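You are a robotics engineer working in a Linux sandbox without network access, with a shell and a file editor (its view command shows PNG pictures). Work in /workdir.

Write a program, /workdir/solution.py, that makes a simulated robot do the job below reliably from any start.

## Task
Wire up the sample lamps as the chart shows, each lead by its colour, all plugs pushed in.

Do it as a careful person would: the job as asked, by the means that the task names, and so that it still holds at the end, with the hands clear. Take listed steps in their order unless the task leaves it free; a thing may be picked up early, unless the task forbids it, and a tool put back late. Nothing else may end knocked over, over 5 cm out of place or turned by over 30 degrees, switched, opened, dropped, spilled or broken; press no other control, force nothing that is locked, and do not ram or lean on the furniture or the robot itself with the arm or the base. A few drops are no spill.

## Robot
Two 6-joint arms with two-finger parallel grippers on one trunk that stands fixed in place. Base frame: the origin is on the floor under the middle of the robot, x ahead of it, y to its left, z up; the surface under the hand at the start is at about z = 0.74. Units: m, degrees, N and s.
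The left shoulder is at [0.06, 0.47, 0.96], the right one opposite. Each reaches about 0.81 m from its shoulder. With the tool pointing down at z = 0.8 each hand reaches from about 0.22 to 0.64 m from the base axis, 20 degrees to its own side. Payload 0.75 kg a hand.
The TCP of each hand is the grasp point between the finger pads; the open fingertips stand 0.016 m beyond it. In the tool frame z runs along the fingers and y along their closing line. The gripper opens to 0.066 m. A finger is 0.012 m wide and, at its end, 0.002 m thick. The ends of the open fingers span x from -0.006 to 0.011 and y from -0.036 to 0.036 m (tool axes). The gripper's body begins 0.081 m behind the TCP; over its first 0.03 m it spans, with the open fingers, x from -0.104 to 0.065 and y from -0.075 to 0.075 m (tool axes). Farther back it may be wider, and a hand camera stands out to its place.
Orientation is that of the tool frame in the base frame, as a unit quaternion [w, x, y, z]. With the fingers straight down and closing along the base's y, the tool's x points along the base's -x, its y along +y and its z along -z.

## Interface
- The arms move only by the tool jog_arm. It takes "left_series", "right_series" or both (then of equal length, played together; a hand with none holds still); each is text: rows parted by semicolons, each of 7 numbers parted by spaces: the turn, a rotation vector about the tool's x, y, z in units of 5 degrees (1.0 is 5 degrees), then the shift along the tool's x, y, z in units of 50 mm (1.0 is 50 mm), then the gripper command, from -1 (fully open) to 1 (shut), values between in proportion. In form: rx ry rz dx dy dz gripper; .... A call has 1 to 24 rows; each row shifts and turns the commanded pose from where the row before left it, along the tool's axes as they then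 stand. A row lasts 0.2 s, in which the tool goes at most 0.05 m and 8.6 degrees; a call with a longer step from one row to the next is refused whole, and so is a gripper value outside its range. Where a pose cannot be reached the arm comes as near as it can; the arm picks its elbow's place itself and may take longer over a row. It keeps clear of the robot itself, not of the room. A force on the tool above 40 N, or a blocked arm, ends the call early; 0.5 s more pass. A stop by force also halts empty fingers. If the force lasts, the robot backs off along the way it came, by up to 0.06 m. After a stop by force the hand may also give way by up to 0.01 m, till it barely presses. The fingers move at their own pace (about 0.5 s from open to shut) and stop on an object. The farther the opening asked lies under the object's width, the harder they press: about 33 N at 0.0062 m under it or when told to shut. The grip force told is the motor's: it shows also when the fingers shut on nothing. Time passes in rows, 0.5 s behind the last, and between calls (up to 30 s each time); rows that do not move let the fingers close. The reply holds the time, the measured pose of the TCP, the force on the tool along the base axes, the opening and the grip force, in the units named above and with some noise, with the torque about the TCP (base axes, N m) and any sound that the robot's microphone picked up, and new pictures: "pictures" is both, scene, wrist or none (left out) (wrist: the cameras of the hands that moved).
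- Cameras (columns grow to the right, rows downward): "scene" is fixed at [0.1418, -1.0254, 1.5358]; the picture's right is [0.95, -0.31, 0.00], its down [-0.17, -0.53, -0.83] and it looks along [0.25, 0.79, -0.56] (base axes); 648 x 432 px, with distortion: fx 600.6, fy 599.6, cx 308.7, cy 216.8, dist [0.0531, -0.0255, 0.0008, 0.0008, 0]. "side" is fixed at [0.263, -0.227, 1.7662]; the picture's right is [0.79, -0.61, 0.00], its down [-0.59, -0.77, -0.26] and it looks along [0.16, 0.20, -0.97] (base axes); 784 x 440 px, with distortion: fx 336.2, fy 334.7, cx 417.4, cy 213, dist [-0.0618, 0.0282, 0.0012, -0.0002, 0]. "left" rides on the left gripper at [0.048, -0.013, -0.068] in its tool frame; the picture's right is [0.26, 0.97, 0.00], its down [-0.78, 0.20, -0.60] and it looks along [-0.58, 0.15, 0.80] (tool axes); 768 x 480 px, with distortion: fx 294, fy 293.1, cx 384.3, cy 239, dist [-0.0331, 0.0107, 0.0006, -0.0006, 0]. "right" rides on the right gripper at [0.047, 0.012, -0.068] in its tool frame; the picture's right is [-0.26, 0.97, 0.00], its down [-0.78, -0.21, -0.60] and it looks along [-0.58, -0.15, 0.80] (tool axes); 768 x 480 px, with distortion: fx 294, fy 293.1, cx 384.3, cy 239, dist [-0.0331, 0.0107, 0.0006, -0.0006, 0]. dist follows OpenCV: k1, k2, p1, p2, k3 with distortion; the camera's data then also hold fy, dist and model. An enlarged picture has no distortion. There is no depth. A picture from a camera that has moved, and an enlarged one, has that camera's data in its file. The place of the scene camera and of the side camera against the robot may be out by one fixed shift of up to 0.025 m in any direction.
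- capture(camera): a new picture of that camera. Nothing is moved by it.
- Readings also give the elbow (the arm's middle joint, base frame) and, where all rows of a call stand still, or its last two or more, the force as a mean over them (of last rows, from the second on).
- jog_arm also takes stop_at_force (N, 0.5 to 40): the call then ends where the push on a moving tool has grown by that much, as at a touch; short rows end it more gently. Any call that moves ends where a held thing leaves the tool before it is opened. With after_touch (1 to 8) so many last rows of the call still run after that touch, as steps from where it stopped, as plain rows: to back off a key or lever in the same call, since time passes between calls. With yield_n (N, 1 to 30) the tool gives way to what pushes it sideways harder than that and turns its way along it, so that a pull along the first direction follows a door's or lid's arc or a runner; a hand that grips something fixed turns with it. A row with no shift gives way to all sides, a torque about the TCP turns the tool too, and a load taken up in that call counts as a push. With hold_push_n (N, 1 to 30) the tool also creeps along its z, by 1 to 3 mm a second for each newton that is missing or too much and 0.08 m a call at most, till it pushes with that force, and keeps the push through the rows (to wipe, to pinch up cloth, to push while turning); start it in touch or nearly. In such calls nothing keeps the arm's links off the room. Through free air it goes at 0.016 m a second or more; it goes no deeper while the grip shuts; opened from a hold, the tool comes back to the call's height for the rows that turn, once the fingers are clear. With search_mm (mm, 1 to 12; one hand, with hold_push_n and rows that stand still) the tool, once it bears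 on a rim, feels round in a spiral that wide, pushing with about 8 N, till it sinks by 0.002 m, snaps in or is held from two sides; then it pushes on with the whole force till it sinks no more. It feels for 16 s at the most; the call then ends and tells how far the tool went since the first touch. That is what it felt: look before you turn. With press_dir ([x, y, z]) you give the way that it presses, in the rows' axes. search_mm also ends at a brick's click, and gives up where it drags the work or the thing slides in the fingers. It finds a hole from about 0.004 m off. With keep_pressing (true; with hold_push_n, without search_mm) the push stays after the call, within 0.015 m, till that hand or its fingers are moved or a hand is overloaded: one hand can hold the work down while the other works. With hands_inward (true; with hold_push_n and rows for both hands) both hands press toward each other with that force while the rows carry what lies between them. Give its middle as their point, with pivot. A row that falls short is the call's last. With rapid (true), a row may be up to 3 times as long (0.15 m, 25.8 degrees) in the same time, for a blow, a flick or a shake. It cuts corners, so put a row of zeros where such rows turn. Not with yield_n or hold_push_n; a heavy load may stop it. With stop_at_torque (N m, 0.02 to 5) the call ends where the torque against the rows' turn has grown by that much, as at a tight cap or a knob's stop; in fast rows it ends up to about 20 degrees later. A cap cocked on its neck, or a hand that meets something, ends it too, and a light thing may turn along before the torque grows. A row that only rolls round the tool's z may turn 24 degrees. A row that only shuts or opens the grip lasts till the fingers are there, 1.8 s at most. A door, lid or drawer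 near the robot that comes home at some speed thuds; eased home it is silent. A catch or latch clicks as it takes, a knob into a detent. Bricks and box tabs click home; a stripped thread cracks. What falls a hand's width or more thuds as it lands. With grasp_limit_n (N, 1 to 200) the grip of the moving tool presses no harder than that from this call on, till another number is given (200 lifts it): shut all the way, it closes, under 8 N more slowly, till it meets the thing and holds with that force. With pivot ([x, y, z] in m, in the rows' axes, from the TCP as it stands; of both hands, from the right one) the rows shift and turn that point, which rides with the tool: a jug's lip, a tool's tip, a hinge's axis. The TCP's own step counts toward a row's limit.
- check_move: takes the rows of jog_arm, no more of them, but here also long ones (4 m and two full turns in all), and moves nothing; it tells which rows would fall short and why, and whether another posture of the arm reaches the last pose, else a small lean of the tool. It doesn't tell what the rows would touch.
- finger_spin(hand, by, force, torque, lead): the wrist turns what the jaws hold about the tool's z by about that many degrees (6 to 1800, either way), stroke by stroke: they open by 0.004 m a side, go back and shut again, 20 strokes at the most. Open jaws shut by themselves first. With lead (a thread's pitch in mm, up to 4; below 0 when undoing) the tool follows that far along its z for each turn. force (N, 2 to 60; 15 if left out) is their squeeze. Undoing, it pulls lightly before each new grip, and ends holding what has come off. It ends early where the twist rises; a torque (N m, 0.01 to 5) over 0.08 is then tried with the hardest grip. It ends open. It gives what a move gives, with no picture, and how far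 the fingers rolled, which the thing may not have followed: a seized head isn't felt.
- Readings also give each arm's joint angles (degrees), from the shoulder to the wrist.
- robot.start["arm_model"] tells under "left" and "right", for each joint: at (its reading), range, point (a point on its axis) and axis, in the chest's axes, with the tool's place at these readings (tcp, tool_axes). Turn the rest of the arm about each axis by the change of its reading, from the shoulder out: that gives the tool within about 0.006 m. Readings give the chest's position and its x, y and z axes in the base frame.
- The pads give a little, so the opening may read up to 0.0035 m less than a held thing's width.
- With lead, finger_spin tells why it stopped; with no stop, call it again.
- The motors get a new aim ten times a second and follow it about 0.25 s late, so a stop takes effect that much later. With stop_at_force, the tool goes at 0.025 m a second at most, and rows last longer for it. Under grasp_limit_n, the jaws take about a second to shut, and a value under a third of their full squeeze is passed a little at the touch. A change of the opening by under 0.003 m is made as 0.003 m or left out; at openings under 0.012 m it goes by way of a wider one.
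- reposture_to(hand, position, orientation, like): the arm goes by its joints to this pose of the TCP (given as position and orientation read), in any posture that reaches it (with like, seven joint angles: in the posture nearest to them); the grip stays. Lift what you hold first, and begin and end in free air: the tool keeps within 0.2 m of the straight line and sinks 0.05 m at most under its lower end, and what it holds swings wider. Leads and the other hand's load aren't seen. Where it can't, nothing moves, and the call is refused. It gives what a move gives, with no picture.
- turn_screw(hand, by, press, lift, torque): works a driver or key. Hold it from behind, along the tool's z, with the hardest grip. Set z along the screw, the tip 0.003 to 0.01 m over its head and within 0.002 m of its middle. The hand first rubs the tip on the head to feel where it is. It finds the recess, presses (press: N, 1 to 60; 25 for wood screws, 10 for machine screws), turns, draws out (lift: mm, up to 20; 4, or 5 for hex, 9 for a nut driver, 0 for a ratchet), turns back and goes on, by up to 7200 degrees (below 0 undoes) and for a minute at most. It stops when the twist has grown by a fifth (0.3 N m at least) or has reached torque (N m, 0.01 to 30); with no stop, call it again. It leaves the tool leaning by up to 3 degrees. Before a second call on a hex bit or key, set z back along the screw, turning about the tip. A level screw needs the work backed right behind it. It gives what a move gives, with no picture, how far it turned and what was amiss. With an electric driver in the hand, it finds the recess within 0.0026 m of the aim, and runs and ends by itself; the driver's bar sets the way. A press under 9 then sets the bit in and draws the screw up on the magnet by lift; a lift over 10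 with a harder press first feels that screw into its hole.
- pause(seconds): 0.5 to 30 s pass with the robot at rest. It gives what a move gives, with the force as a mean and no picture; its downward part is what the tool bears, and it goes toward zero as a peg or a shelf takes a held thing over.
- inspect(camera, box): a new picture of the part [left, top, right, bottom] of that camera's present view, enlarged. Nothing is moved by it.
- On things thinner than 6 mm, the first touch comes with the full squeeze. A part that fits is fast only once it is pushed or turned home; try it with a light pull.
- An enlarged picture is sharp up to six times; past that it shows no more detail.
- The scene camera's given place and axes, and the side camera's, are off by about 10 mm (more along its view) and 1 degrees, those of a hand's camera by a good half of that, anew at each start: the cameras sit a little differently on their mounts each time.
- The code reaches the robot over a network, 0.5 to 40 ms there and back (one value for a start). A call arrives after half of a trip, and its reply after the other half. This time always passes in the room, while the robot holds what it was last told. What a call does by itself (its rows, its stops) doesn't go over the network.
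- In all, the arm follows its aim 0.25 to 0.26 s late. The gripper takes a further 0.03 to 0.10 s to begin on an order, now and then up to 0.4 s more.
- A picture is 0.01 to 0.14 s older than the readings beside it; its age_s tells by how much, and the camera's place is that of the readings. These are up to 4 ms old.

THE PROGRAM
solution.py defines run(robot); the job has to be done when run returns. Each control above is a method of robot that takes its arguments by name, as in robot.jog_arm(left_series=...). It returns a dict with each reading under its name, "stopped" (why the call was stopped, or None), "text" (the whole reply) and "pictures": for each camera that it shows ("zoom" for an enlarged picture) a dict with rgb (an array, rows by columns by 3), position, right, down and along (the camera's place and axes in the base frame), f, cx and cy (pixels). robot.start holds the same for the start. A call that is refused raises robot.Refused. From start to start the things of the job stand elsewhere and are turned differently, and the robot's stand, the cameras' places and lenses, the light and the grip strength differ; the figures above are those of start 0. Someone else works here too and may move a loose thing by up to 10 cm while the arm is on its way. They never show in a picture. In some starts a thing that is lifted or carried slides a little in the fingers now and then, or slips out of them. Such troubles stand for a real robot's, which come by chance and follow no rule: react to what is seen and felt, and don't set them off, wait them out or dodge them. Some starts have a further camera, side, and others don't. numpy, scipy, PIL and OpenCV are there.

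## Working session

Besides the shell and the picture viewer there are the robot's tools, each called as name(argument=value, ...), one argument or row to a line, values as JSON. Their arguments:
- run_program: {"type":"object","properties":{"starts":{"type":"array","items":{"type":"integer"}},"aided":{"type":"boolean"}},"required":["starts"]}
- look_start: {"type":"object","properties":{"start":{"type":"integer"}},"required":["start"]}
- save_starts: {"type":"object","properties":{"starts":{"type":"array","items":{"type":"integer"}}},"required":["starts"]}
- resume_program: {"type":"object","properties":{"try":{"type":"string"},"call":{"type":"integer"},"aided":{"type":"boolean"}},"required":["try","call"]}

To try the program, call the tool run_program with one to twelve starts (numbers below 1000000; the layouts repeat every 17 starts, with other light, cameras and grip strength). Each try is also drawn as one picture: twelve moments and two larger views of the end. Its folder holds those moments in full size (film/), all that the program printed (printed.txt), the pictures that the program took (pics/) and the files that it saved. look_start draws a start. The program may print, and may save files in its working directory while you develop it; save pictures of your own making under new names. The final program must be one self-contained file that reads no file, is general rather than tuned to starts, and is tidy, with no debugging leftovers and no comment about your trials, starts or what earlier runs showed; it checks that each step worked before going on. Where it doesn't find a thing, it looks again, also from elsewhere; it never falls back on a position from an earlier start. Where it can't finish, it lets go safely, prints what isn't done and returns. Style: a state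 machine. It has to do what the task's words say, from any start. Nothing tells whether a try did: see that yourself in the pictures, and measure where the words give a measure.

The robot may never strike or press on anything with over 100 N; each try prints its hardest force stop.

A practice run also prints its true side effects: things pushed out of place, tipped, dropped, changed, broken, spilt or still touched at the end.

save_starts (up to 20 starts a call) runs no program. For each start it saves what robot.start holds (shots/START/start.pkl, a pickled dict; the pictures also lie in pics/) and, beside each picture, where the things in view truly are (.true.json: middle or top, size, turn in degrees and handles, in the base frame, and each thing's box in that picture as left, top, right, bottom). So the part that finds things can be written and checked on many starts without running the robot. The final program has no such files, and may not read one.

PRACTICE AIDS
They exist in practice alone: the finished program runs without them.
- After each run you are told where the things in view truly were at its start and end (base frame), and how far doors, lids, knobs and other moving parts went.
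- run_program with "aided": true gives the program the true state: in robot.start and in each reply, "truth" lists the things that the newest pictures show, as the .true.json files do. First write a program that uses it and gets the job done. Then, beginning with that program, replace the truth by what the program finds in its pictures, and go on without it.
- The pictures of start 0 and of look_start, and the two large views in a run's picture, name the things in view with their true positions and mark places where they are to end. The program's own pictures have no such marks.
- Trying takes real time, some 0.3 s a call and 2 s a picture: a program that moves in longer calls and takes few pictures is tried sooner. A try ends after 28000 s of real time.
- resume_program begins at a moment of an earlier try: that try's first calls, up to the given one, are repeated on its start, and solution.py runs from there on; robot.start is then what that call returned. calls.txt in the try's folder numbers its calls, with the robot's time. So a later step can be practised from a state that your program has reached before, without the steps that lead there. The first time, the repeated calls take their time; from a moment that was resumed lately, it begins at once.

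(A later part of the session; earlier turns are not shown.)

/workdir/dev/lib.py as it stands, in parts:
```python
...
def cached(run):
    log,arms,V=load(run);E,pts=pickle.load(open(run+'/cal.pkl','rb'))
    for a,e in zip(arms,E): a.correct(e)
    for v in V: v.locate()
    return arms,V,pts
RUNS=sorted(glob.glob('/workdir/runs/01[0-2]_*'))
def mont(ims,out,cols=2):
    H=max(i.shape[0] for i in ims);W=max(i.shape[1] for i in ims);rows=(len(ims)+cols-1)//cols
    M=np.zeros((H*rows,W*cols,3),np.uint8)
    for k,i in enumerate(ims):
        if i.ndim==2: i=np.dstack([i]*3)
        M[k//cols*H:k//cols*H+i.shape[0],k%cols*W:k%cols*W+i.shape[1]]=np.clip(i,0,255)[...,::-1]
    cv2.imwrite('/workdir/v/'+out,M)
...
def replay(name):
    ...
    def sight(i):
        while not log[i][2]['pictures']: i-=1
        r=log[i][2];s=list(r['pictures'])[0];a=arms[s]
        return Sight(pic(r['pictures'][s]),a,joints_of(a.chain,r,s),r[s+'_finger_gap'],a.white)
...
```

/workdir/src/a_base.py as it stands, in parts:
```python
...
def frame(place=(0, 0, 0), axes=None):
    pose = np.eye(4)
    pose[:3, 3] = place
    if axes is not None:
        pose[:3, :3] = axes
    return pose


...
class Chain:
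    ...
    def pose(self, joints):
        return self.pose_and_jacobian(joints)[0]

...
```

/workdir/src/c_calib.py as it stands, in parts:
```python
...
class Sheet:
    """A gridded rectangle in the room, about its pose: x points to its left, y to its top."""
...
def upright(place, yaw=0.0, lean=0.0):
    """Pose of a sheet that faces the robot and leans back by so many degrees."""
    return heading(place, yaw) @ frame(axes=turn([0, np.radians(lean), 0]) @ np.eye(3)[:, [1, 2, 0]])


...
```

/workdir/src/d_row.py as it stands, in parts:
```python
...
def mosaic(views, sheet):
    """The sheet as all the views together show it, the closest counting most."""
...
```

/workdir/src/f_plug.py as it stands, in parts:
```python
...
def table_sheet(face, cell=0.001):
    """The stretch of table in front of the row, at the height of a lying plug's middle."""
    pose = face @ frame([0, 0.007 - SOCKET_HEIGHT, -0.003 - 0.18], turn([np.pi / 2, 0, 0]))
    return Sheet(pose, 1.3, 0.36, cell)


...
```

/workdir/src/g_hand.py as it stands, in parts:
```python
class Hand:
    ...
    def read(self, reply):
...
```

```bash
cd /workdir && cat src/i_states.py
```

```text
# Poses of the left hand (x, y, z, yaw, pitch, roll), mirrored for the right; past the survey, x counts from the row.
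SURVEY_POSES = ((0.37, 0.38, 0.92, -10, 0, 0), (0.40, 0.33, 0.87, 20, 45, 0), (0.39, 0.33, 0.89, -40, 15, 0),
                (0.37, 0.24, 0.92, 30, 0, 0), (0.40, 0.22, 0.86, 10, 45, 15), (0.40, 0.15, 0.88, 40, 25, 0),
                (0.37, 0.10, 0.92, -20, 5, 0), (0.41, 0.07, 0.86, 0, 45, -10), (0.40, 0.06, 1.0, 0, 80, 0),
                (0.36, 0.18, 0.97, -10, 30, 0))
PARKED = 0.3, 0.42, 1.0, 0, 10, 0
WATCH_POSES = ((-0.125, 0.22, 1.01, 0, 0, 0), (-0.07, 0.13, 0.9, 0, 12, 0), (-0.17, 0.15, 0.94, 0, -8, 0),
               (-0.07, 0.33, 0.9, 0, 8, 0), (-0.17, 0.36, 0.94, 0, -8, 0), (-0.22, 0.25, 0.94, 0, -20, 0))
INSPECTION_POSES = (-0.06, 0.12, 0.87, 0, 22, 0), (-0.05, 0.31, 0.87, 0, 18, 0)
AIM_SHIFTS = np.array([[0, 0, 0], [0, 0, 0], [0, 0, 2.5], [0, 0, -2.5]]) / 1000
PUSHES = 6, 14, 19, 24, 28, 31, 34, 34
MOST_FAILURES = 8


def on_own_side(hand, x, y, z, yaw, pitch, roll):
    return tool_pose([x, hand.sign * y, z], hand.sign * yaw, pitch, hand.sign * roll)


class State(Enum):
    SURVEY = auto()
    LOOK = auto()
    APPROACH = auto()
    GRASP = auto()
    CARRY = auto()
    AIM = auto()
    ENTER = auto()
    PUSH = auto()
    WITHDRAW = auto()
    RELEASE = auto()
    RECOVER = auto()
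    INSPECT = auto()
    FINISH = auto()


class Wiring:
    """The state machine. Each state has a method of its name, which returns the next state."""

    def __init__(self, robot):
        self.robot, self.hands = robot, [Hand(robot, 'left'), Hand(robot, 'right')]
        self.views = [View(robot.start['pictures'][hand.side], hand.optics, hand.joints, hand.opening)
                      for hand in self.hands]
        self.row = self.wanted = self.job = self.held = None
        self.seated, self.failures = {}, Counter()
        self.surveys = self.searches = self.misses = self.inspections = 0

    def run(self, state=State.SURVEY):
        steps = 0
        while state is not State.FINISH and steps < 600:
            steps += 1
            snapshot(self,state) #DEV
            try:
                state = getattr(self, state.name.lower())()
            except (Stopped, NotSeen, self.robot.Refused) as trouble:
                say('TROUBLE',state.name,repr(trouble)[:150]) #DEV
                state = self.after_trouble(state)
        self.finish()

    def after_trouble(self, state):
        if state is State.SURVEY:
            return State.SURVEY if self.surveys < 3 else State.FINISH
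        if state in (State.ENTER, State.PUSH):
            return State.RELEASE if self.job.hand.snapped else State.WITHDRAW
        if state in (State.LOOK, State.INSPECT):
            self.searches += 1
            return State.LOOK
        return State.RECOVER

    @property
    def empty(self):
        return {socket: colour for socket, colour in self.wanted.items() if socket not in self.seated}

    def station(self, hand, pose):
        """Take a hand, open, to a pose that is given from the row."""
        pose = frame([self.row.face[0, 3], 0, 0]) @ on_own_side(hand, *pose)
        if hand.grip > -1 or norm(pose_gap(pose, hand.pose)) > 0.04:
            hand.grip = -1.0
            hand.move(pose)
        if hand.adrift:
            hand.set_posture(pose)

    def survey(self):
        """Picture the row and the chart from many sides; find the arms' errors, the sockets and the wiring."""
        shift = frame(np.array([-0.02, 0, 0.02]) * self.surveys)
        self.surveys += 1
        for hand in self.hands:
            hand.set_posture(on_own_side(hand, *PARKED))
        for hand in self.hands:
            for pose in SURVEY_POSES:
                hand.move(shift @ on_own_side(hand, *pose))
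                self.views.append(hand.look())
            hand.move(on_own_side(hand, *PARKED))
        arms = [hand.optics for hand in self.hands]
        points, certainty = calibrate(self.views, arms)
        self.row = Row(self.views, arms, certainty)
        self.wanted = read_chart(self.views, points, self.row)
        for hand in self.hands:
            hand.white = table_white([view for view in self.views if view.optics is hand.optics], self.row.face)
        NOTES.append(('cal',[a.errors for a in arms],self.row.face,self.row.places,self.wanted,[h.white for h in self.hands])) #DEV
        return State.LOOK

    def look(self):
        """Find the plugs that are still to go in, from other places if need be, and choose a job."""
        empty = {socket: colour for socket, colour in self.empty.items() if self.failures[colour] < MOST_FAILURES}
        if len(self.seated)>=MAXP or sum(self.failures.values())>MAXF: return State.FINISH #DEV
        if not empty or self.searches >= len(WATCH_POSES):
            return State.INSPECT
        found, lying = [], []
        for hand in self.hands:
            self.station(hand, WATCH_POSES[self.searches])
            sight = hand.look()
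            plugs = find_lying(sight, self.row.face, set(self.empty.values()), self.seated.values())
            found += [(norm(plug.place - sight.eye), plug) for plug in plugs]
        for _, plug in sorted(found, key=lambda item: item[0]):
            if all(norm(plug.place - other.place) > 0.011 for other in lying):
                lying.append(plug)
        self.job = choose_job(self.hands, self.row, lying, empty, self.failures)
        self.searches = 0 if self.job else self.searches + 1
        j=self.job;say(f'look {len(lying)}/{len(empty)}',*([j.hand.side,j.plug.colour,j.plug.place*1000,round(j.plug.yaw),'->',j.socket,round(j.cost,1)] if j else []),level=1+(j is not None and j.socket is not None)) #DEV
        return State.APPROACH if self.job else State.LOOK

    def approach(self):
        """Hover over the plug and fit its pose from close by."""
        job, hand = self.job, self.job.hand
        self.station(self.hands[hand is self.hands[0]], WATCH_POSES[0])
        hand.set_opening(0.023)
        for _ in range(3):
            hand.move(job.plug.level @ job.fingers @ frame([0, 0, -0.045]), within=0.006)
            sight = hand.look()
            plug = refit_lying(sight, self.row.face, job.plug, self.seated.values())
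            moved, job.plug = norm(pose_gap(plug.level, job.plug.level) * [1, 1, 1, 0.04, 0.04, 0.04]), plug
            say('  hover',round(moved*1000,1),plug.place*1000,round(plug.fit,2),level=2) #DEV
            if np.isinf(strain(hand, self.row, plug.level @ job.fingers)):
                break
            if moved < 0.012:
                job.fingers = clearest_grip(sight, plug, job.fingers)
                return State.GRASP
        raise NotSeen('the plug within reach')

    def grasp(self):
        """Shut the fingers on the plug; every second failure, higher up, above cords that lie beside it."""
        job, hand = self.job, self.job.hand
        goal = frame([0, 0, 0.003 * (self.failures[job.plug.colour] % 2)]) @ job.plug.level @ job.fingers
        hand.move(goal @ frame([0, 0, -0.015]), pace=0.015, within=0.002)
        hand.glide(goal, pace=0.005)
        gap=pose_gap(goal,hand.pose)[:3]*1000 #DEV
        hand.set_opening(0)
        say('  grip',hand.opening,gap,DBG['clutter'],level=2) #DEV
        if not hand.holds_plug:
            raise NotSeen('the plug alone between the fingers')
        self.held, self.misses = between_pads(inv(hand.pose) @ job.plug.level), 0
        return State.CARRY

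    def carry(self):
        """Carry the plug low and well before the row, to just outside its socket or down to the table."""
        job, hand = self.job, self.job.hand
        if job.socket is None:
            goal = job.target @ job.fingers
            goal[2, 3] += max(0, self.row.table + 0.001 - carry(goal @ self.held, np.vstack([BODY, BOOT]))[:, 2].min())
        else:
            goal = job.target @ frame([-0.02, 0, 0]) @ inv(self.held)
        aloft = hand.pose, goal.copy()
        for pose in aloft:
            pose[0, 3] -= np.clip(0.07 - self.row.before(pose[:3, 3]), 0, 0.03)
            pose[2, 3] = self.row.table + 0.06
        hand.move(*aloft, pace=0.025)
        hand.move(goal, pace=0.012)
        return State.RELEASE if job.socket is None else State.AIM

    def aim(self):
        """See how the plug lies in the fingers, and set its pin right before the socket."""
        job, hand = self.job, self.job.hand
        self.held = refit_held(hand.look(), job.plug.colour, self.held)
        x, _, z = inv(self.held)[:3, 3]
        fits = -0.013 < x < 0.007 and z < 0.003 and np.isfinite(strain(hand, self.row, job.target @ inv(self.held)))
        if not (hand.holds_plug and fits):
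            raise NotSeen('the plug well in the fingers')
        hand.move(self.hand_pose(0.013), pace=0.002, within=0.0013)
        return State.ENTER

    def hand_pose(self, out):
        """The hand's pose when the held plug is that far from home."""
        return frame(AIM_SHIFTS[self.misses] - out * self.job.target[:3, 0]) @ self.job.target @ inv(self.held)

    def still_out(self):
        return -(inv(self.job.target) @ self.job.hand.pose @ self.held)[0, 3]

    def enter(self):
        """Ease the pin into the socket."""
        hand = self.job.hand
        hand.snapped = False
        hand.glide(self.hand_pose(0.005), pace=0.0012)
        self.dev('enter') #DEV
        return State.PUSH

    def dev(self,tag): #DEV
        h=self.job.hand;gap=inv(self.job.target)@h.pose@self.held;say('  push',tag,'' if DBG.get('free') else 'L',gap[:3,3]*1000,np.degrees(turn_vector(gap[:3,:3])),h.force,h.snapped,level=2) #DEV
    def push(self):
        """Push harder step by step until the plug snaps home; give up early if the pin stands beside the hole."""
        hand, axis = self.job.hand, self.job.target[:3, 0]
        for force in PUSHES:
            hand.push(self.hand_pose(max(self.still_out() - 0.004, 0.001)), force * axis)
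            self.dev(force) #DEV
            if hand.snapped or norm(hand.force) > 37 or (force > 10 and self.still_out() > 0.0078):
                break
        if not hand.snapped: say('NO SNAP',self.job.socket,force,round(self.still_out()*1000,1)) #DEV
        hand.push(hand.pose, 0 * axis)
        return State.RELEASE if hand.snapped else State.WITHDRAW

    def withdraw(self):
        """Pull lightly. A plug that stays is fast; one that comes out is aimed again, a little differently."""
        job, hand = self.job, self.job.hand
        with suppress(Stopped):
            hand.glide(frame(-0.012 * job.target[:3, 0]) @ hand.pose, pace=0.003)
        say('  withdrawn',round(self.still_out()*1000,1),level=2) #DEV
        if self.still_out() < 0.003:
            return State.RELEASE
        self.misses += 1
        return State.CARRY if hand.holds_plug and self.misses < len(AIM_SHIFTS) else State.RECOVER

    def release(self):
        """Let go of a plug that is fast in its socket or lies on the table."""
        job = self.job
        if job.socket is not None:
            self.seated[job.socket] = job.target
        self.let_go(job.hand)
        return State.LOOK

    def let_go(self, hand):
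        if hand.grip == 1:
            hand.set_opening(0.023)
        hand.glide(hand.pose @ frame([0, 0, -0.045]), pace=0.015)

    def recover(self):
        """Take a plug that is still held back to where it lay; otherwise let go and look again."""
        job, hand = self.job, self.job.hand
        self.failures[job.plug.colour] += 1
        if hand.holds_plug and job.socket is not None:
            job.socket, job.target = None, job.plug.level
            return State.CARRY
        with suppress(Stopped):
            self.let_go(hand)
        return State.LOOK

    def inspect(self):
        """Look at every socket from close by; what is not home there is done again."""
        self.inspections += 1
        sights = []
        for hand in self.hands:
            for pose in INSPECTION_POSES:
                self.station(hand, pose)
                sights.append(hand.look())
            self.station(hand, WATCH_POSES[0])
        info=[] #DEV
        for socket, colour in self.wanted.items():
            home = self.seated.pop(socket, seat(self.row, socket))
            nearest = sorted(sights, key=lambda sight: norm(sight.eye - home[:3, 3]))[:2]
            if shows_seated(nearest, colour, home):
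                self.seated[socket] = home
            info.append(f"{DBG['plug'].change[0]*1000:.1f}/{DBG['plug'].fit:.1f}") #DEV
        say('inspect',*info,level=1+(not self.empty)) #DEV
        self.searches = 0
        return State.LOOK if self.empty and self.inspections < 3 else State.FINISH

    def finish(self):
        """Let go, take the hands clear, and tell what is not done."""
        for hand in self.hands:
            with suppress(Stopped, self.robot.Refused):
                if hand.grip > -1:
                    self.let_go(hand)
                hand.move(on_own_side(hand, *PARKED))
        if self.wanted is None:
            print('Not done: the sockets or the chart could not be made out.')
        elif self.empty:
            print('Not done:', ', '.join(f'{colour} plug in socket {socket + 1} from the left'
                                         for socket, colour in self.empty.items()))
        else:
            print('All leads are plugged in as the chart shows.')


def run(robot):
    Wiring(robot).run()
```

```bash
cd /workdir && cat src/e_chart.py && sed -n 1,110p src/c_calib.py && cat dev/harness.py dev/build.sh dev/lib.py dev/sum.sh dev/ln.sh dev/top.py dev/show.py
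```

```text
def colour_shares(rgb, light=1.0):
    """How much each pixel is of each lead colour. In rgb a lit background is (1, 1, 1); light is its local level."""
    hue, saturation, value = cv2.split(cv2.cvtColor(np.float32(rgb), cv2.COLOR_RGB2HSV))
    chroma = saturation * value
    shares = {'black': np.clip((0.72 - value / light) / 0.2, 0, 1) * np.clip((0.36 - saturation) / 0.2, 0, 1)}
    for colour, (low, high, least) in HUES.items():
        inside = (hue - low) % 360 < high - low
        shares[colour] = inside * np.clip((saturation - 0.15) / 0.35, 0, 1) * np.clip((chroma - least) / 0.15, 0, 1)
    return shares


def find_board(points, row):
    """Pose of the leaning plane above the row that holds the most points."""
    points = points[(points[:, 2] > TABLE_Z + 0.13) & (norm(points - row.face[:3, 3], axis=1) < 0.7)]
    if len(points) < 8:
        raise NotSeen('the chart')
    random, best = np.random.default_rng(0), np.zeros(len(points), bool)
    for _ in range(300):
        a, b, c = random.choice(points, 3, replace=False)
        normal = np.cross(b - a, c - a)
        best = max(best, np.abs((points - a) @ normal) < 0.004 * norm(normal), key=np.sum)
    middle = points[best].mean(0)
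    normal = np.linalg.svd(points[best] - middle)[2][2]
    normal *= np.sign(normal[0])
    return upright(middle, np.degrees(np.arctan2(normal[1], normal[0])), -np.degrees(np.arcsin(normal[2])))


def read_chart(views, points, row):
    """The lead colour for each socket that gets one. The chart's terminals run in the sockets' order."""
    sheet = Sheet(find_board(points, row), 1.1, 0.45, 0.001)
    chart = mosaic(views, sheet)
    ring = np.abs(radii(0.009, sheet.cell) - 0.0058) < 0.0011
    score = likeness(grey(chart), -blur(ring * 1.0, 1.2))
    terminals = level_line(score, 0.6, 8)
    best = np.sort(np.argsort(-score[terminals[:, 1], terminals[:, 0]])[:len(row.places)])
    if len(best) < len(row.places) or np.sum(score[terminals[:, 1], terminals[:, 0]] > 0.7) > len(row.places):
        raise NotSeen('as many terminals on the chart as sockets')
    wanted = {}
    for socket, (x, y) in enumerate(terminals[best]):
        below = chart[y + 21:y + 31, x - 14:x + 15]
        shares = colour_shares(below[:, 13:16] / np.median(below, (0, 1)))
        colour = max(shares, key=lambda name: shares[name].mean())
        if shares[colour].mean() > 0.4:
            wanted[socket] = colour
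    if set(Counter(wanted.values()).values()) != {2}:
        raise NotSeen('both ends of each wire on the chart')
    return wanted


class Optics:
    """Where an arm's hand and camera truly are, given its errors: of the joints, the camera's mount and the base."""

    SPREAD = np.r_[np.radians([1, 0.5, 0.5, 3, 3, 3]), [0.006] * 3, np.radians([0.6] * 3),
                   [0.006, 0.006, 0.004], np.radians([0.5, 0.5, 0.01])]

    def __init__(self, start, side):
        self.chain = Chain(start, side)
        self.nominal_mount = inv(self.chain.tool) @ camera_pose(start['pictures'][side])
        self.correct(np.zeros(len(self.SPREAD)))

    def correct(self, errors):
        self.errors, self.offsets = errors.copy(), errors[:6].copy()
        self.mount = self.nominal_mount @ twist(errors[6:12])
        shoulder = frame(self.chain.points[0])
        self.base = shoulder @ twist(errors[12:]) @ inv(shoulder)

    def camera(self, joints):
        """Camera pose, and how it shifts and turns with each of the errors."""
        tcp, by_joint = self.chain.pose_and_jacobian(joints + self.offsets)
        pose = tcp @ self.mount
        by_joint[:3] += np.cross(by_joint[3:].T, pose[:3, 3] - tcp[:3, 3]).T
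        by_base = np.eye(6)
        by_base[:3, 3:] = np.cross(np.eye(3), pose[:3, 3] - self.chain.points[0]).T
        return self.base @ pose, np.hstack([by_joint, np.kron(np.eye(2), pose[:3, :3]), by_base])


def all_errors(arms):
    return np.concatenate([arm.errors for arm in arms])


def correct_all(arms, errors, views):
    for arm, part in zip(arms, errors.reshape(len(arms), -1)):
        arm.correct(part)
    for view in views:
        view.locate()


class View:
    """An undistorted picture of a hand's camera, with the joint angles and the opening it was taken at."""

    def __init__(self, picture, optics, joints, opening):
        self.optics, self.joints, self.opening = optics, joints, opening
        self.lens = np.array([[picture['f'], 0, picture['cx']],
                              [0, picture.get('fy', picture['f']), picture['cy']], [0, 0, 1.0]])
        self.rgb = picture['rgb']
        if 'dist' in picture:
            size = self.rgb.shape[1::-1]
            maps = cv2.initUndistortRectifyMap(self.lens, np.array(picture['dist']), None, self.lens, size, cv2.CV_32F)
            self.rgb = cv2.remap(self.rgb, *maps, cv2.INTER_CUBIC, borderMode=cv2.BORDER_REPLICATE)
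        self.locate()

    def locate(self):
        self.pose, self.jacobian = self.optics.camera(self.joints)
        self.eye = self.pose[:3, 3]
        self.tcp = self.pose @ inv(self.optics.mount)

    def project(self, points):
        local = (points - self.eye) @ self.pose[:3, :3] @ self.lens.T
        return local[..., :2] / np.maximum(local[..., 2:], 1e-3)

    def directions(self, pixels):
        """Image coordinates at unit depth."""
        return (np.asarray(pixels) - self.lens[:2, 2]) / self.lens.diagonal()[:2]

    def free(self, margin=0.002, fingers=(1, -1)):
        """Mask of the pixels that no finger hides."""
        mask = np.ones(self.rgb.shape[:2], np.uint8)
        for sign in fingers:
            corners = (FINGER + [0, self.opening / 2, 0]) * [1, sign, 1]
            corners = (corners[:, None] + margin * np.vstack([np.eye(3), -np.eye(3)])).reshape(-1, 3)
            cv2.fillConvexPoly(mask, cv2.convexHull(np.int32(self.project(carry(self.tcp, corners)))), 0)
        return mask

    def on_sheet(self, sheet, image):
        """An image of this view, redrawn on a flat sheet in the room."""
        steps = sheet.pose[:3, :2] * -sheet.cell
        to_pixels = self.lens @ self.pose[:3, :3].T @ np.c_[steps, sheet.place([0, 0]) - self.eye]
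        drawn = cv2.warpPerspective(image, to_pixels, sheet.size, flags=cv2.INTER_LINEAR | cv2.WARP_INVERSE_MAP)
        columns, rows = np.arange(sheet.size[0]), np.arange(sheet.size[1])[:, None]
        drawn[to_pixels[2, 0] * columns + to_pixels[2, 1] * rows + to_pixels[2, 2] < 0.01] = 0
        return drawn

    def detail(self, sheet):
        """Pixels to the metre with which each cell of a sheet is seen; zero where it is not."""
        rays = sheet.places() - self.eye
        facing = np.abs(rays @ sheet.pose[:3, 2]) / norm(rays, axis=2) ** 2
        return self.on_sheet(sheet, cv2.erode(self.free(), np.ones((5, 5)), borderValue=0)) * facing * self.lens[0, 0]


class Sheet:
    """A gridded rectangle in the room, about its pose: x points to its left, y to its top."""

    def __init__(self, pose, width, height, cell):
        self.pose, self.cell, self.size = pose, cell, (round(width / cell), round(height / cell))
        self.middle = (np.array(self.size) - 1) / 2

    def place(self, cells):
        return (self.middle - cells) * self.cell @ self.pose[:3, :2].T + self.pose[:3, 3]

    def places(self):
        return self.place(np.dstack(np.meshgrid(*map(np.arange, self.size))))

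    def cells(self, points):
        return self.middle - (points - self.pose[:3, 3]) @ self.pose[:3, :2] / self.cell


def upright(place, yaw=0.0, lean=0.0):

# ---- development harness ----
import pickle as _pickle, time as _time
np.set_printoptions(precision=1, suppress=True, linewidth=200)
DEFAULTS={};NOTES=[];DBG={};LINES=[]
def say(*a,level=1):
    t=f'[{len(REC.log)-1}] '+' '.join(str(x) for x in a);LINES.append(t)
    if level<=VERB: print(t)
class _Rec:
    def __init__(s,robot):
        s._r=robot;s.start=robot.start;s.Refused=robot.Refused;s.log=[('start',{},s._slim(robot.start))]
    def _slim(s,r):
        r=dict(r);P={}
        for k,p in (r.get('pictures') or {}).items():
            p=dict(p);p['png']=cv2.imencode('.png',p.pop('rgb'))[1];P[k]=p
        r['pictures']=P;return r
    def __getattr__(s,n):
        f=getattr(s._r,n)
        def g(**kw):
            r=f(**kw);s.log.append((n,kw,s._slim(r)));return r
        return g
import io as _io
SNAPS={};RESUME=None
class _P(_pickle.Pickler):
    def persistent_id(s,o):
        if o is REC: return 'robot'
        if isinstance(o,View): return 'view'
        if isinstance(o,type) and o.__name__ in globals() and o is globals()[o.__name__] and o.__module__==__name__: return 'class '+o.__name__
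class _U(_pickle.Unpickler):
    def persistent_load(s,i): return REC if i=='robot' else None if i=='view' else globals()[i.split()[1]]
def snapshot(w,state):
    b=_io.BytesIO();_P(b).dump((w.__dict__,state.name));SNAPS.setdefault(len(REC.log)-1,b.getvalue())
_run=run
def run(robot):
    global REC
    REC=_Rec(robot);t=_time.process_time()
    try:
        if RESUME:
            d='/workdir/runs/'+RESUME[0];log,notes=_pickle.load(open(d+'/log.pkl','rb'))
            REC.log=[log[0]]+[(n,{},{**r,'pictures':{}}) for n,kw,r in log[1:RESUME[1]+1]];NOTES.extend(n for n in notes if n[0]=='cal')
            fields,state=_U(_io.BytesIO(_pickle.load(open(d+'/snaps.pkl','rb'))[RESUME[1]])).load()
            w=Wiring.__new__(Wiring);w.__dict__.update(DEFAULTS,**fields);w.run(State[state])
        else: _run(REC)
    finally:
        _pickle.dump(SNAPS,open('snaps.pkl','wb'))
        _pickle.dump((REC.log,NOTES),open('log.pkl','wb'));open('lines.txt','w').write('\n'.join(LINES)+'\n')
        print('calls',len(REC.log),'time',REC.log[-1][2].get('time_s'),'cpu',round(_time.process_time()-t))
#!/bin/bash
# build.sh dev "VERB=1;MAXP=14;MAXF=9"  |  build.sh final
cd /workdir
if [ "$1" = final ]; then cat src/[a-z]_*.py | grep -v '#DEV' > solution.py
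else (cat src/[a-z]_*.py dev/harness.py; echo "VERB=0;MAXP=14;MAXF=99"; echo "$2") > solution.py; fi
python3 -m py_compile solution.py && wc -l solution.py
import glob,pickle,sys,time,json,os
for f in sorted(glob.glob('/workdir/src/[a-i]_*.py')): exec(compile(open(f).read(),f,'exec'))
np.set_printoptions(precision=2,suppress=True,linewidth=200)
DBG={}
def pic(p):
    p=dict(p);p['rgb']=cv2.imdecode(p['png'],1);return p
def joints_of(chain,r,side):
    w,x,y,z=r[side+'_orientation']
    return chain.solve(frame(r[side+'_position'],Rotation.from_quat([x,y,z,w]).as_matrix()),np.radians(r[side+'_joint angles'])[JOINTS])
def load(run,start_pics=True):
    log,notes=pickle.load(open(run+'/log.pkl','rb'));S=log[0][2]
    arms=[Optics(S,s) for s in ('left','right')];V=[]
    for n,kw,r in log[0 if start_pics else 1:]:
        for a,s in zip(arms,('left','right')):
            if s in r['pictures']: V.append(View(pic(r['pictures'][s]),a,joints_of(a.chain,r,s),r[s+'_finger_gap']))
    return log,arms,V
def cached(run):
    log,arms,V=load(run);E,pts=pickle.load(open(run+'/cal.pkl','rb'))
    for a,e in zip(arms,E): a.correct(e)
    for v in V: v.locate()
    return arms,V,pts
RUNS=sorted(glob.glob('/workdir/runs/01[0-2]_*'))
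def mont(ims,out,cols=2):
    H=max(i.shape[0] for i in ims);W=max(i.shape[1] for i in ims);rows=(len(ims)+cols-1)//cols
    M=np.zeros((H*rows,W*cols,3),np.uint8)
    for k,i in enumerate(ims):
        if i.ndim==2: i=np.dstack([i]*3)
        M[k//cols*H:k//cols*H+i.shape[0],k%cols*W:k%cols*W+i.shape[1]]=np.clip(i,0,255)[...,::-1]
    cv2.imwrite('/workdir/v/'+out,M)
def to_sight(v,white):
    p=dict(rgb=v.rgb,f=v.lens[0,0],fy=v.lens[1,1],cx=v.lens[0,2],cy=v.lens[1,2]);return Sight(p,v.optics,v.joints,v.opening,white)
def draw(s,plugs,im=None):
    im=s.rgb.copy() if im is None else im
    for p in plugs:
        P=s.outline(p.pose)[0]
        for u in s.project(carry(p.pose,P)): cv2.circle(im,tuple(np.int32(np.round(u))),0,(255,255,255),-1)
    return im
def truth(k):
    T={}
    for c in ('scene','left','right','side'):
        for t in json.load(open(f'/workdir/shots/{k}/pics/000_{c}.true.json'))['things']:
            if 'plug' in t['name']: T[tuple(t['centre'])]=t
    return list(T.values())
def replay(name):
    run=glob.glob('/workdir/runs/'+name+'*')[0];log,notes=pickle.load(open(run+'/log.pkl','rb'))
    _,errs,face,places,wanted,white=[n for n in notes if n[0]=='cal'][0];arms={}
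    for s,e,w in zip(('left','right'),errs,white):
        a=arms[s]=Optics(log[0][2],s);a.correct(e);a.white=w
    def sight(i):
        while not log[i][2]['pictures']: i-=1
        r=log[i][2];s=list(r['pictures'])[0];a=arms[s]
        return Sight(pic(r['pictures'][s]),a,joints_of(a.chain,r,s),r[s+'_finger_gap'],a.white)
    row=Row.__new__(Row);row.face,row.places=face,places
    return log,notes,row,wanted,sight,open(run+'/lines.txt').read().split('\n')
#!/bin/bash
for d in /workdir/runs/$1*; do echo "== $(basename $d)"; grep -E 'TROUBLE|NO SNAP|HEARD|None' $d/lines.txt | sed 's/stopped in row \([0-9]*\) ([a-z]* hand): the force on the tool passed its limit at/r\1/; s/(the readings.*//; s/TROUBLE //; s/NotSeen//; s/  */ /g; s/\[ /[/g' | cut -c1-75 | paste -sd' ' | cut -c1-900; done
#!/bin/bash
# ln.sh RUN from to
awk -F'[][]' -v a=$2 -v b=$3 '$2>=a && $2<=b' /workdir/runs/$1*/lines.txt | grep -v ' gap ' | sed 's/stopped in row \([0-9]*\) ([a-z]* hand): the force on the tool passed its limit at/r\1/; s/(the readings.*//; s/  */ /g; s/\[ /[/g' | cut -c1-120
# top.py RUN side first count : top-down views at each look
exec(open('/workdir/dev/lib.py').read())
import re
log,notes,row,wanted,sight,lines=replay(sys.argv[1]);side=sys.argv[2];ims=[]
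sh=table_sheet(row.face,0.0016);sh=Sheet(sh.pose@frame([(0.2 if side=='left' else -0.2),0.045,0]),0.64,0.34,0.0016)
L=[l for l in lines if ' look ' in l and (side in l or 'ALL' in sys.argv)]
for l in L[int(sys.argv[3]):][:int(sys.argv[4])]:
    i=int(l[1:l.index(']')]);j=i
    while side not in log[j][2]['pictures']: j-=1
    s=sight(j);im=np.ascontiguousarray(s.on_sheet(sh,s.rgb))
    t=re.sub(r'\[[^\]]*\]','',l[l.index(']')+7:]).replace(side,'');cv2.putText(im,f'{i} {t}',(3,14),0,0.5,(255,255,0),1);ims.append(im)
mont(ims,'m1.png',3)
# show.py RUN call[:side] ...  -> v/m1.png (pictures turned upright)
import sys,pickle,cv2,numpy as np,glob
run=glob.glob('/workdir/runs/'+sys.argv[1]+'*')[0];log,notes=pickle.load(open(run+'/log.pkl','rb'));ims=[]
for a in sys.argv[2:]:
    i=int(a)
    while not log[i][2]['pictures']: i-=1
    for s,p in log[i][2]['pictures'].items():
        im=cv2.imdecode(p['png'],1)[::-1,::-1,::-1].copy();cv2.putText(im,f'{i} {s}',(5,20),0,0.6,(0,255,255),2);ims.append(im)
cols=2 if len(ims)>1 else 1;H,W=ims[0].shape[:2];M=np.zeros((H*((len(ims)+cols-1)//cols),W*cols,3),np.uint8)
for k,i in enumerate(ims): M[k//cols*H:k//cols*H+H,k%cols*W:k%cols*W+W]=i
if len(ims)>2: M=cv2.resize(M,None,fx=0.8,fy=0.8,interpolation=cv2.INTER_AREA)
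cv2.imwrite('/workdir/v/m1.png',M)
```

```bash
cd /workdir && ls runs | tail -30; ls runs/019_start144; ls dev; bash dev/sum.sh 019
```

```text
011_start104
011_start105
011_start106
011_start107
011_start108
011_start109
011_start110
011_start111
011_start112
011_start113
011_start114
012_start115
012_start116
012_start117
012_start118
013_start0
014_start0
015_start0
016_start119
016_start125
016_start127
016_start132
017_start119
018_start119
019_start136
019_start138
019_start142
019_start144
019_start149
019_start151
calls.txt
film
film.png
lines.txt
log.pkl
pics
printed.txt
snaps.pkl
solution.py
arm1.py
ba.py
base.py
build.sh
chk.py
e1.py
e2.py
e3.py
e4.py
e5.py
e6.py
e7.py
e8.py
e9.py
fing.py
fit.py
geo.py
geo2.py
harness.py
kin.py
lib.py
ln.sh
mont.py
q1.py
q10.py
q2.py
q3.py
q4.py
q5.py
q6.py
q7.py
q8.py
q9.py
r1.py
r2.py
r3.py
r4.py
r5.py
r6.py
r7.py
r8.py
r9.py
s1.py
show.py
sum.sh
t1.py
t2.py
t3.py
top.py
vis1.py
z1.py
z2.py
z3.py
z4.py
z5.py
z6.py
z7.py
z8.py
== 019_start136
[314] APPROACH ('the plug where it lay') [321] APPROACH ('the plug where it lay') [328] APPROACH ('the plug where it lay') [335] APPROACH ('the plug where it lay') [342] APPROACH ('the plug where it lay') [349] APPROACH ('the plug where it lay') [356] APPROACH ('the plug where it lay') [363] APPROACH ('the plug where it lay')
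== 019_start138
[287] NO SNAP 13 28 -0.5 [323] CARRY Stopped('r19 40 N  [334] APPROACH ('the plug within reach') [341] APPROACH ('the plug within reach') [354] AIM ('the plug well in the fingers') [373] look 1/1 right yellow [460.3 -376.9 746.9] -103 -> None 7.0 [377] APPROACH ('the plug within reach') [393] look 1/1 right yellow [460.9 -376.9 746.9] -103 -> None 7.0 [397] APPROACH ('the plug within reach') [413] look 1/1 right yellow [460.8 -377.3 746.9] -103 -> None 7.0 [417] APPROACH ('the plug within reach') [433] look 1/1 right yellow [460.6 -377.1 746.9] -103 -> None 7.0 [437] APPROACH ('the plug within reach')
== 019_start142
[215] GRASP ('the plug alone between the fingers')
== 019_start144
[59] AIM ('the plug well in the fingers') [273] APPROACH ('the plug within reach')
== 019_start149
[237] NO SNAP 12 28 -0.2 [250] NO SNAP 12 31 -1.4 [262] PUSH Stopped('r4 40 N  [276] NO SNAP 12 34 -11.4 [348] NO SNAP 6 34 0.5 [381] APPROACH ('the plug within reach') [388] APPROACH ('the plug where it lay') [395] APPROACH ('the plug where it lay') [402] APPROACH ('the plug where it lay') [409] APPROACH ('the plug where it lay') [416] APPROACH ('the plug where it lay') [423] APPROACH ('the plug where it lay') [431] APPROACH ('the plug where it lay')
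== 019_start151
[281] GRASP Stopped('r1 40 N  [328] PUSH Stopped('r4 40 N 
```

```bash
cd /workdir && python3 dev/top.py 019_start144 right 0 9 ALL; cat runs/019_start144/printed.txt | tail -5; ls runs/019_start144/film | head -20
```

```text
Not done: green plug in socket 14 from the left
calls 431 time 795.9 cpu 66
00_0s.png
01_26s.png
02_66s.png
03_94s.png
04_150s.png
05_188s.png
06_267s.png
07_333s.png
08_458s.png
09_566s.png
10_736s.png
11_796s.png
```

View /workdir/start0/pics/000_scene.png

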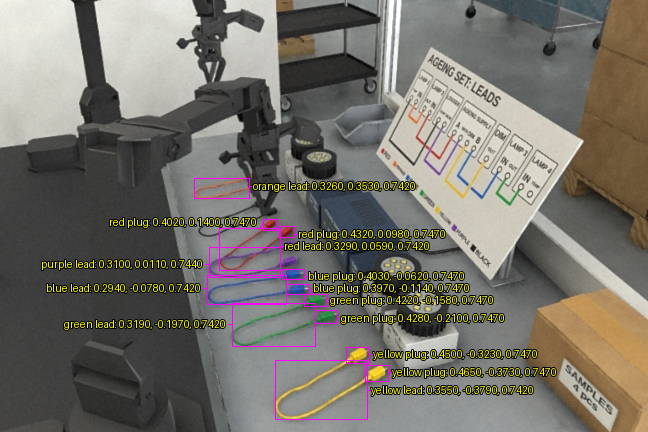

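View /workdir/v/m1.png

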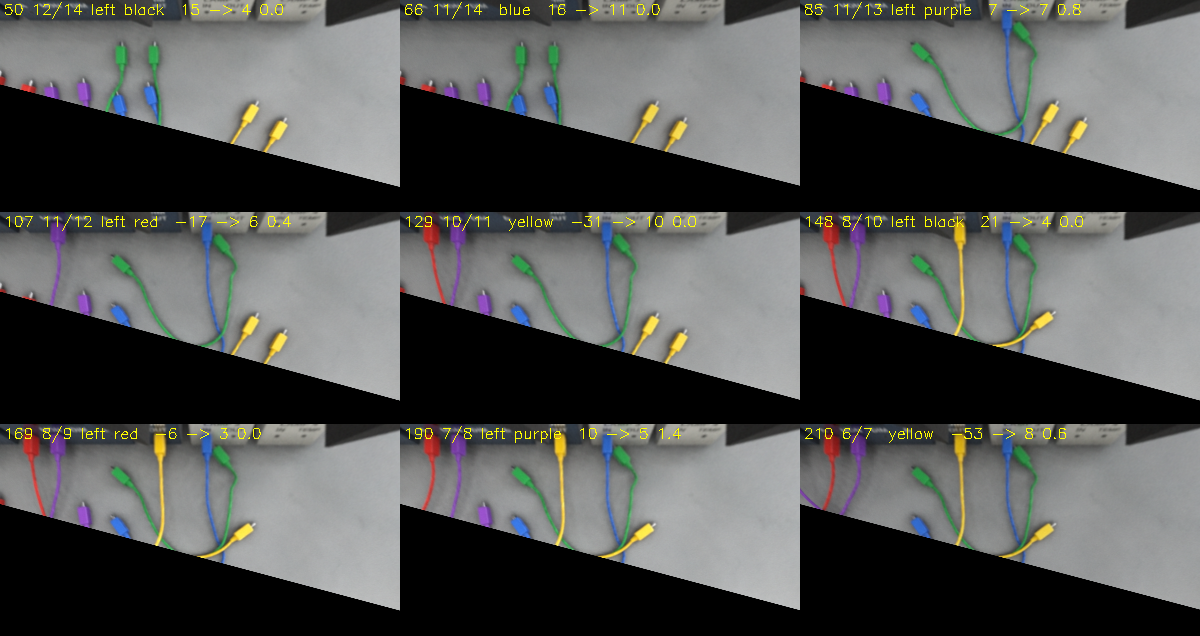

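```bash
cd /workdir && cat dev/z5.py; sed -n 1,60p src/d_row.py; ls runs | head -20
```

```text
exec(open('/workdir/dev/lib.py').read())
t0=time.time()
for run in RUNS:
    k=int(run.split('start')[1]);arms,V,pts=cached(run)
    face=upright([0.56 if k%17 in(13,16) else 0.508,0,0.77]);W=table_white([v for v in V if v.optics is arms[0]],face)
    F=[p for i in (2,4,5,8,11) for p in find_lying(to_sight(V[i],W),face,['black'],[])];G=[]
    for p in F:
        for g in G:
            if norm(g[0].place-p.place)<0.011: g.append(p);break
        else: G.append([p])
    print(k,' || '.join(f"{np.int32(g[0].place[:2]*1000)} n{len(g)} sd{np.std([p.place for p in g],0).max()*1000:.1f} yaw±{np.std([p.yaw for p in g]):.1f} sc{min(p.score for p in g):.2f} fit{min(p.fit for p in g):.2f}" for g in G))
print(time.time()-t0)


def grey(rgb):
    return cv2.cvtColor(rgb, cv2.COLOR_RGB2GRAY).astype(np.float32)


def blur(image, sigma):
    return cv2.GaussianBlur(image, (0, 0), sigma)


def mosaic(views, sheet):
    """The sheet as all the views together show it, the closest counting most."""
    total = count = 0
    for view in views:
        weight = (view.detail(sheet)[..., None] / 1000) ** 4
        total, count = total + weight * view.on_sheet(sheet, view.rgb), count + weight
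    return (total / np.maximum(count, 1e-9)).astype(np.float32)


def find_face(views):
    """Pose of the upright plane in which the views agree best: the front of the units."""
    textures = []
    for view in views:
        light = np.log(grey(view.rgb) + 10)
        textures.append(np.tanh(5 * (blur(light, 1) - blur(light, 4))) * view.free())
    depths, agreement = np.arange(0.42, 0.68, 0.002), []
    for depth in depths:
        sheet = Sheet(upright([depth, 0, TABLE_Z + 0.04]), 1.0, 0.05, 0.001)
        drawn = np.array([view.on_sheet(sheet, texture) for view, texture in zip(views, textures)])
        agreement.append((drawn.sum(0) ** 2 - (drawn ** 2).sum(0)).sum(0) / ((drawn ** 2).sum((0, 1)) + 10))
    agreement, sideways = np.array(agreement), sheet.places()[0, :, 1]
    best = (-np.inf,)
    for yaw in np.arange(-15, 15.1, 0.2):
        steps = np.rint(-sideways * np.tan(np.radians(yaw)) / 0.002).astype(int)
        rows = np.clip(np.arange(len(depths))[:, None] + steps, 0, len(depths) - 1)
        score = np.take_along_axis(agreement, rows, 0).sum(1)
        best = max(best, (score.max(), depths[score.argmax()], yaw))
    DBG['agreement']=agreement #DEV
    return upright([best[1], 0, TABLE_Z + 0.04], best[2])


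def sample(image, pixels):
    pixels = pixels.astype(np.float32)
    return cv2.remap(image, pixels[..., 0], pixels[..., 1], cv2.INTER_LINEAR, borderMode=cv2.BORDER_REPLICATE)


def likeness(image, template):
    """Normalised correlation with a template, centred on each pixel."""
    pad = len(template) // 2
    image = cv2.copyMakeBorder(image, pad, pad, pad, pad, cv2.BORDER_REPLICATE)
    return cv2.matchTemplate(image, template.astype(np.float32), cv2.TM_CCOEFF_NORMED)


def peaks(score, least, apart):
    """Column and row of each local maximum."""
    top = cv2.dilate(score, np.ones((2 * apart + 1, 2 * apart + 1)))
    return np.argwhere((score == top) & (score > least))[:, ::-1]


def radii(reach, cell):
002_start9
003_start0
004_start0
004_start1
005_start0
006_start0
007_start0
008_start0
009_start0
010_start102
011_start103
011_start104
011_start105
011_start106
011_start107
011_start108
011_start109
011_start110
011_start111
011_start112
```

```bash
cd /workdir && cat > dev/y1.py <<'EOF'
# top-down mosaics of the 17 layouts
exec(open('/workdir/dev/lib.py').read())
ims=[]
for run in RUNS:
    k=int(run.split('start')[1]);arms,V,pts=cached(run)
    fx=0.56 if k%17 in(13,16) else 0.508
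    face=upright([fx,0,0.77]);sh=table_sheet(face,0.0018);sh=Sheet(sh.pose@frame([0,0.03,0.004]),1.0,0.3,0.0018)
    M=mosaic([v for v in V if v.pose[2,2]<-0.55],sh);M=np.ascontiguousarray(np.uint8(np.clip(M,0,255)))
    cv2.putText(M,str(k%17),(3,14),0,0.5,(255,255,0),1);ims.append(M)
mont(ims,'m1.png',3)
EOF
python3 dev/y1.py
```

```text
(no output)
```

View /workdir/v/m1.png

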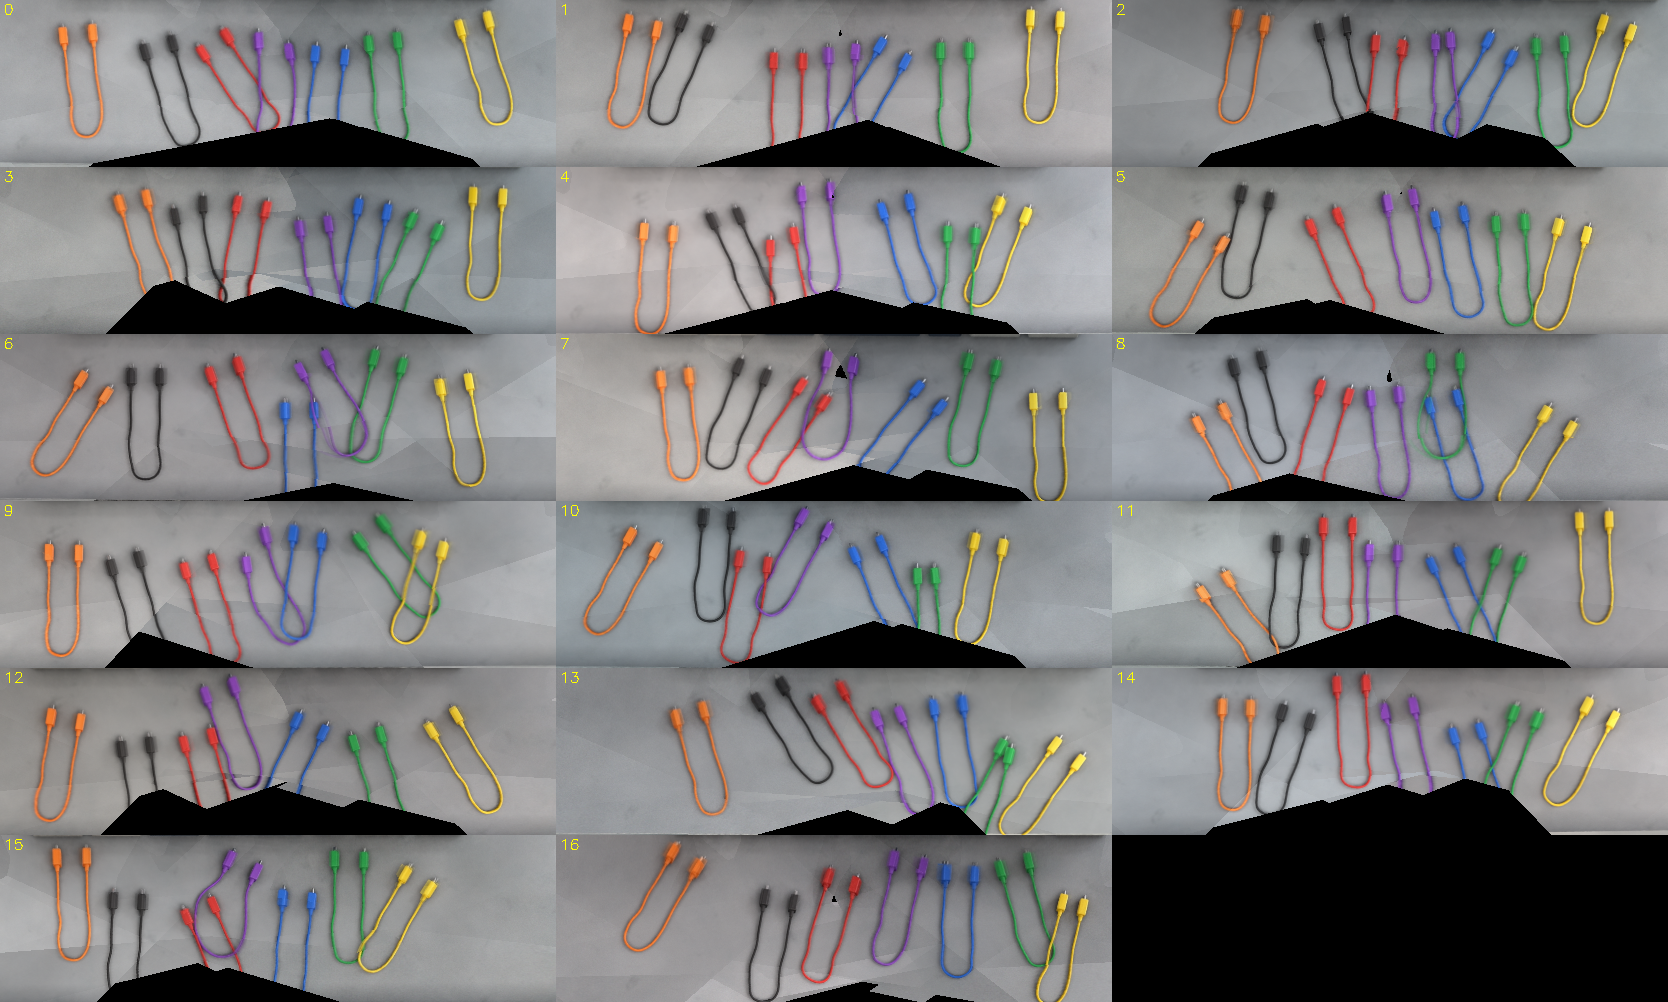

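```bash
cd /workdir && cat > dev/y2.py <<'EOF'
# y2.py RUN:call ... : upright crops about the fingertips' aim
exec(open('/workdir/dev/lib.py').read())
ims=[]
for a in sys.argv[1:]:
    r,c=a.split(':');log,notes,row,wanted,sight,lines=replay(r);s=sight(int(c))
    im=s.rgb[::-1,::-1][40:300,234:534];im=cv2.resize(im,None,fx=1.3,fy=1.3,interpolation=cv2.INTER_CUBIC)
    cv2.putText(im,a[-7:],(3,14),0,0.5,(255,255,0),1);ims.append(im)
mont(ims,'m1.png',4)
EOF
python3 dev/y2.py 019_start136:314 019_start138:334 019_start138:354 019_start138:377 019_start144:273 019_start149:381 019_start149:395 019_start142:211
```

```text
(no output)
```

View /workdir/v/m1.png

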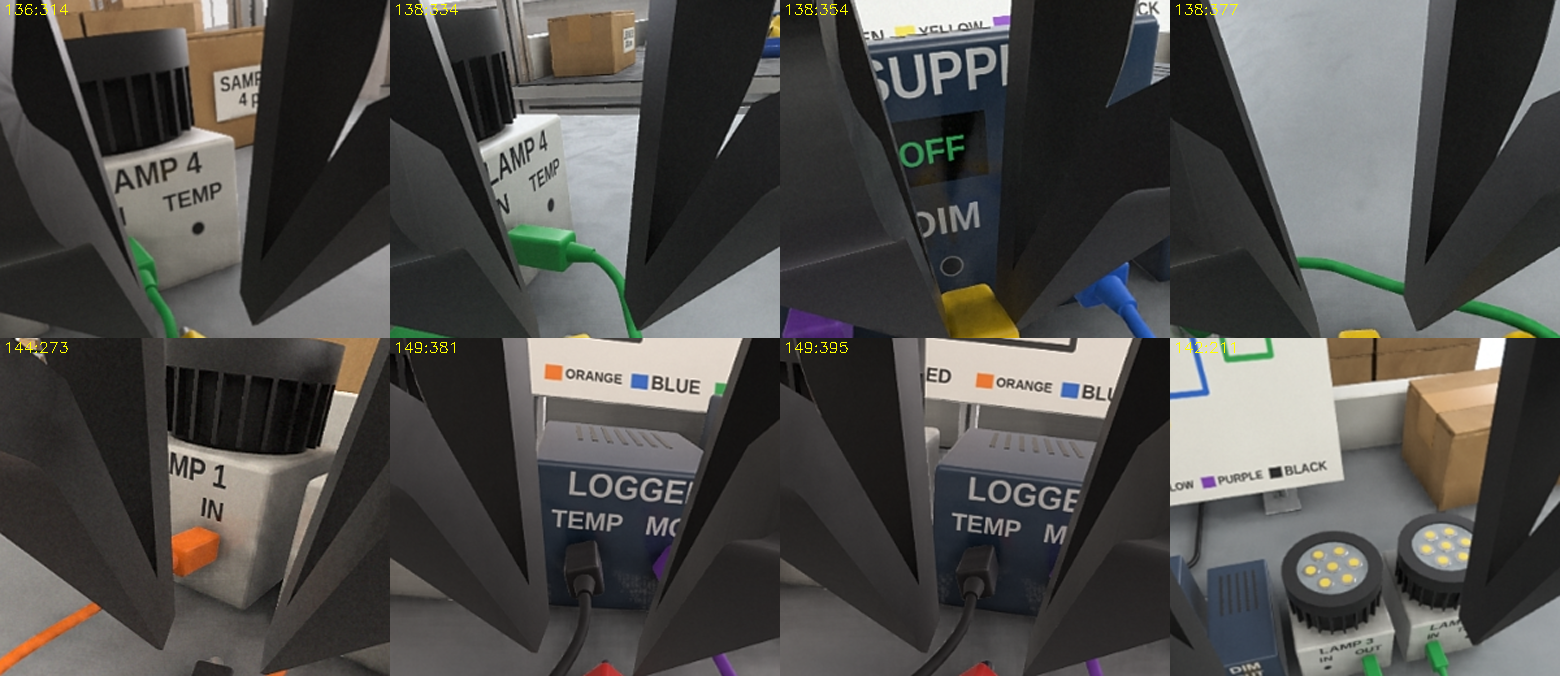

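```bash
cd /workdir && sed -i 's/\[40:300,234:534\]/[230:400,290:490]/; s/fx=1.3,fy=1.3/fx=1.5,fy=1.5/' dev/y2.py && python3 dev/y2.py 019_start136:314 019_start138:334 019_start138:354 019_start138:377 019_start144:273 019_start149:381 019_start149:395 019_start142:212
```

```text
(no output)
```

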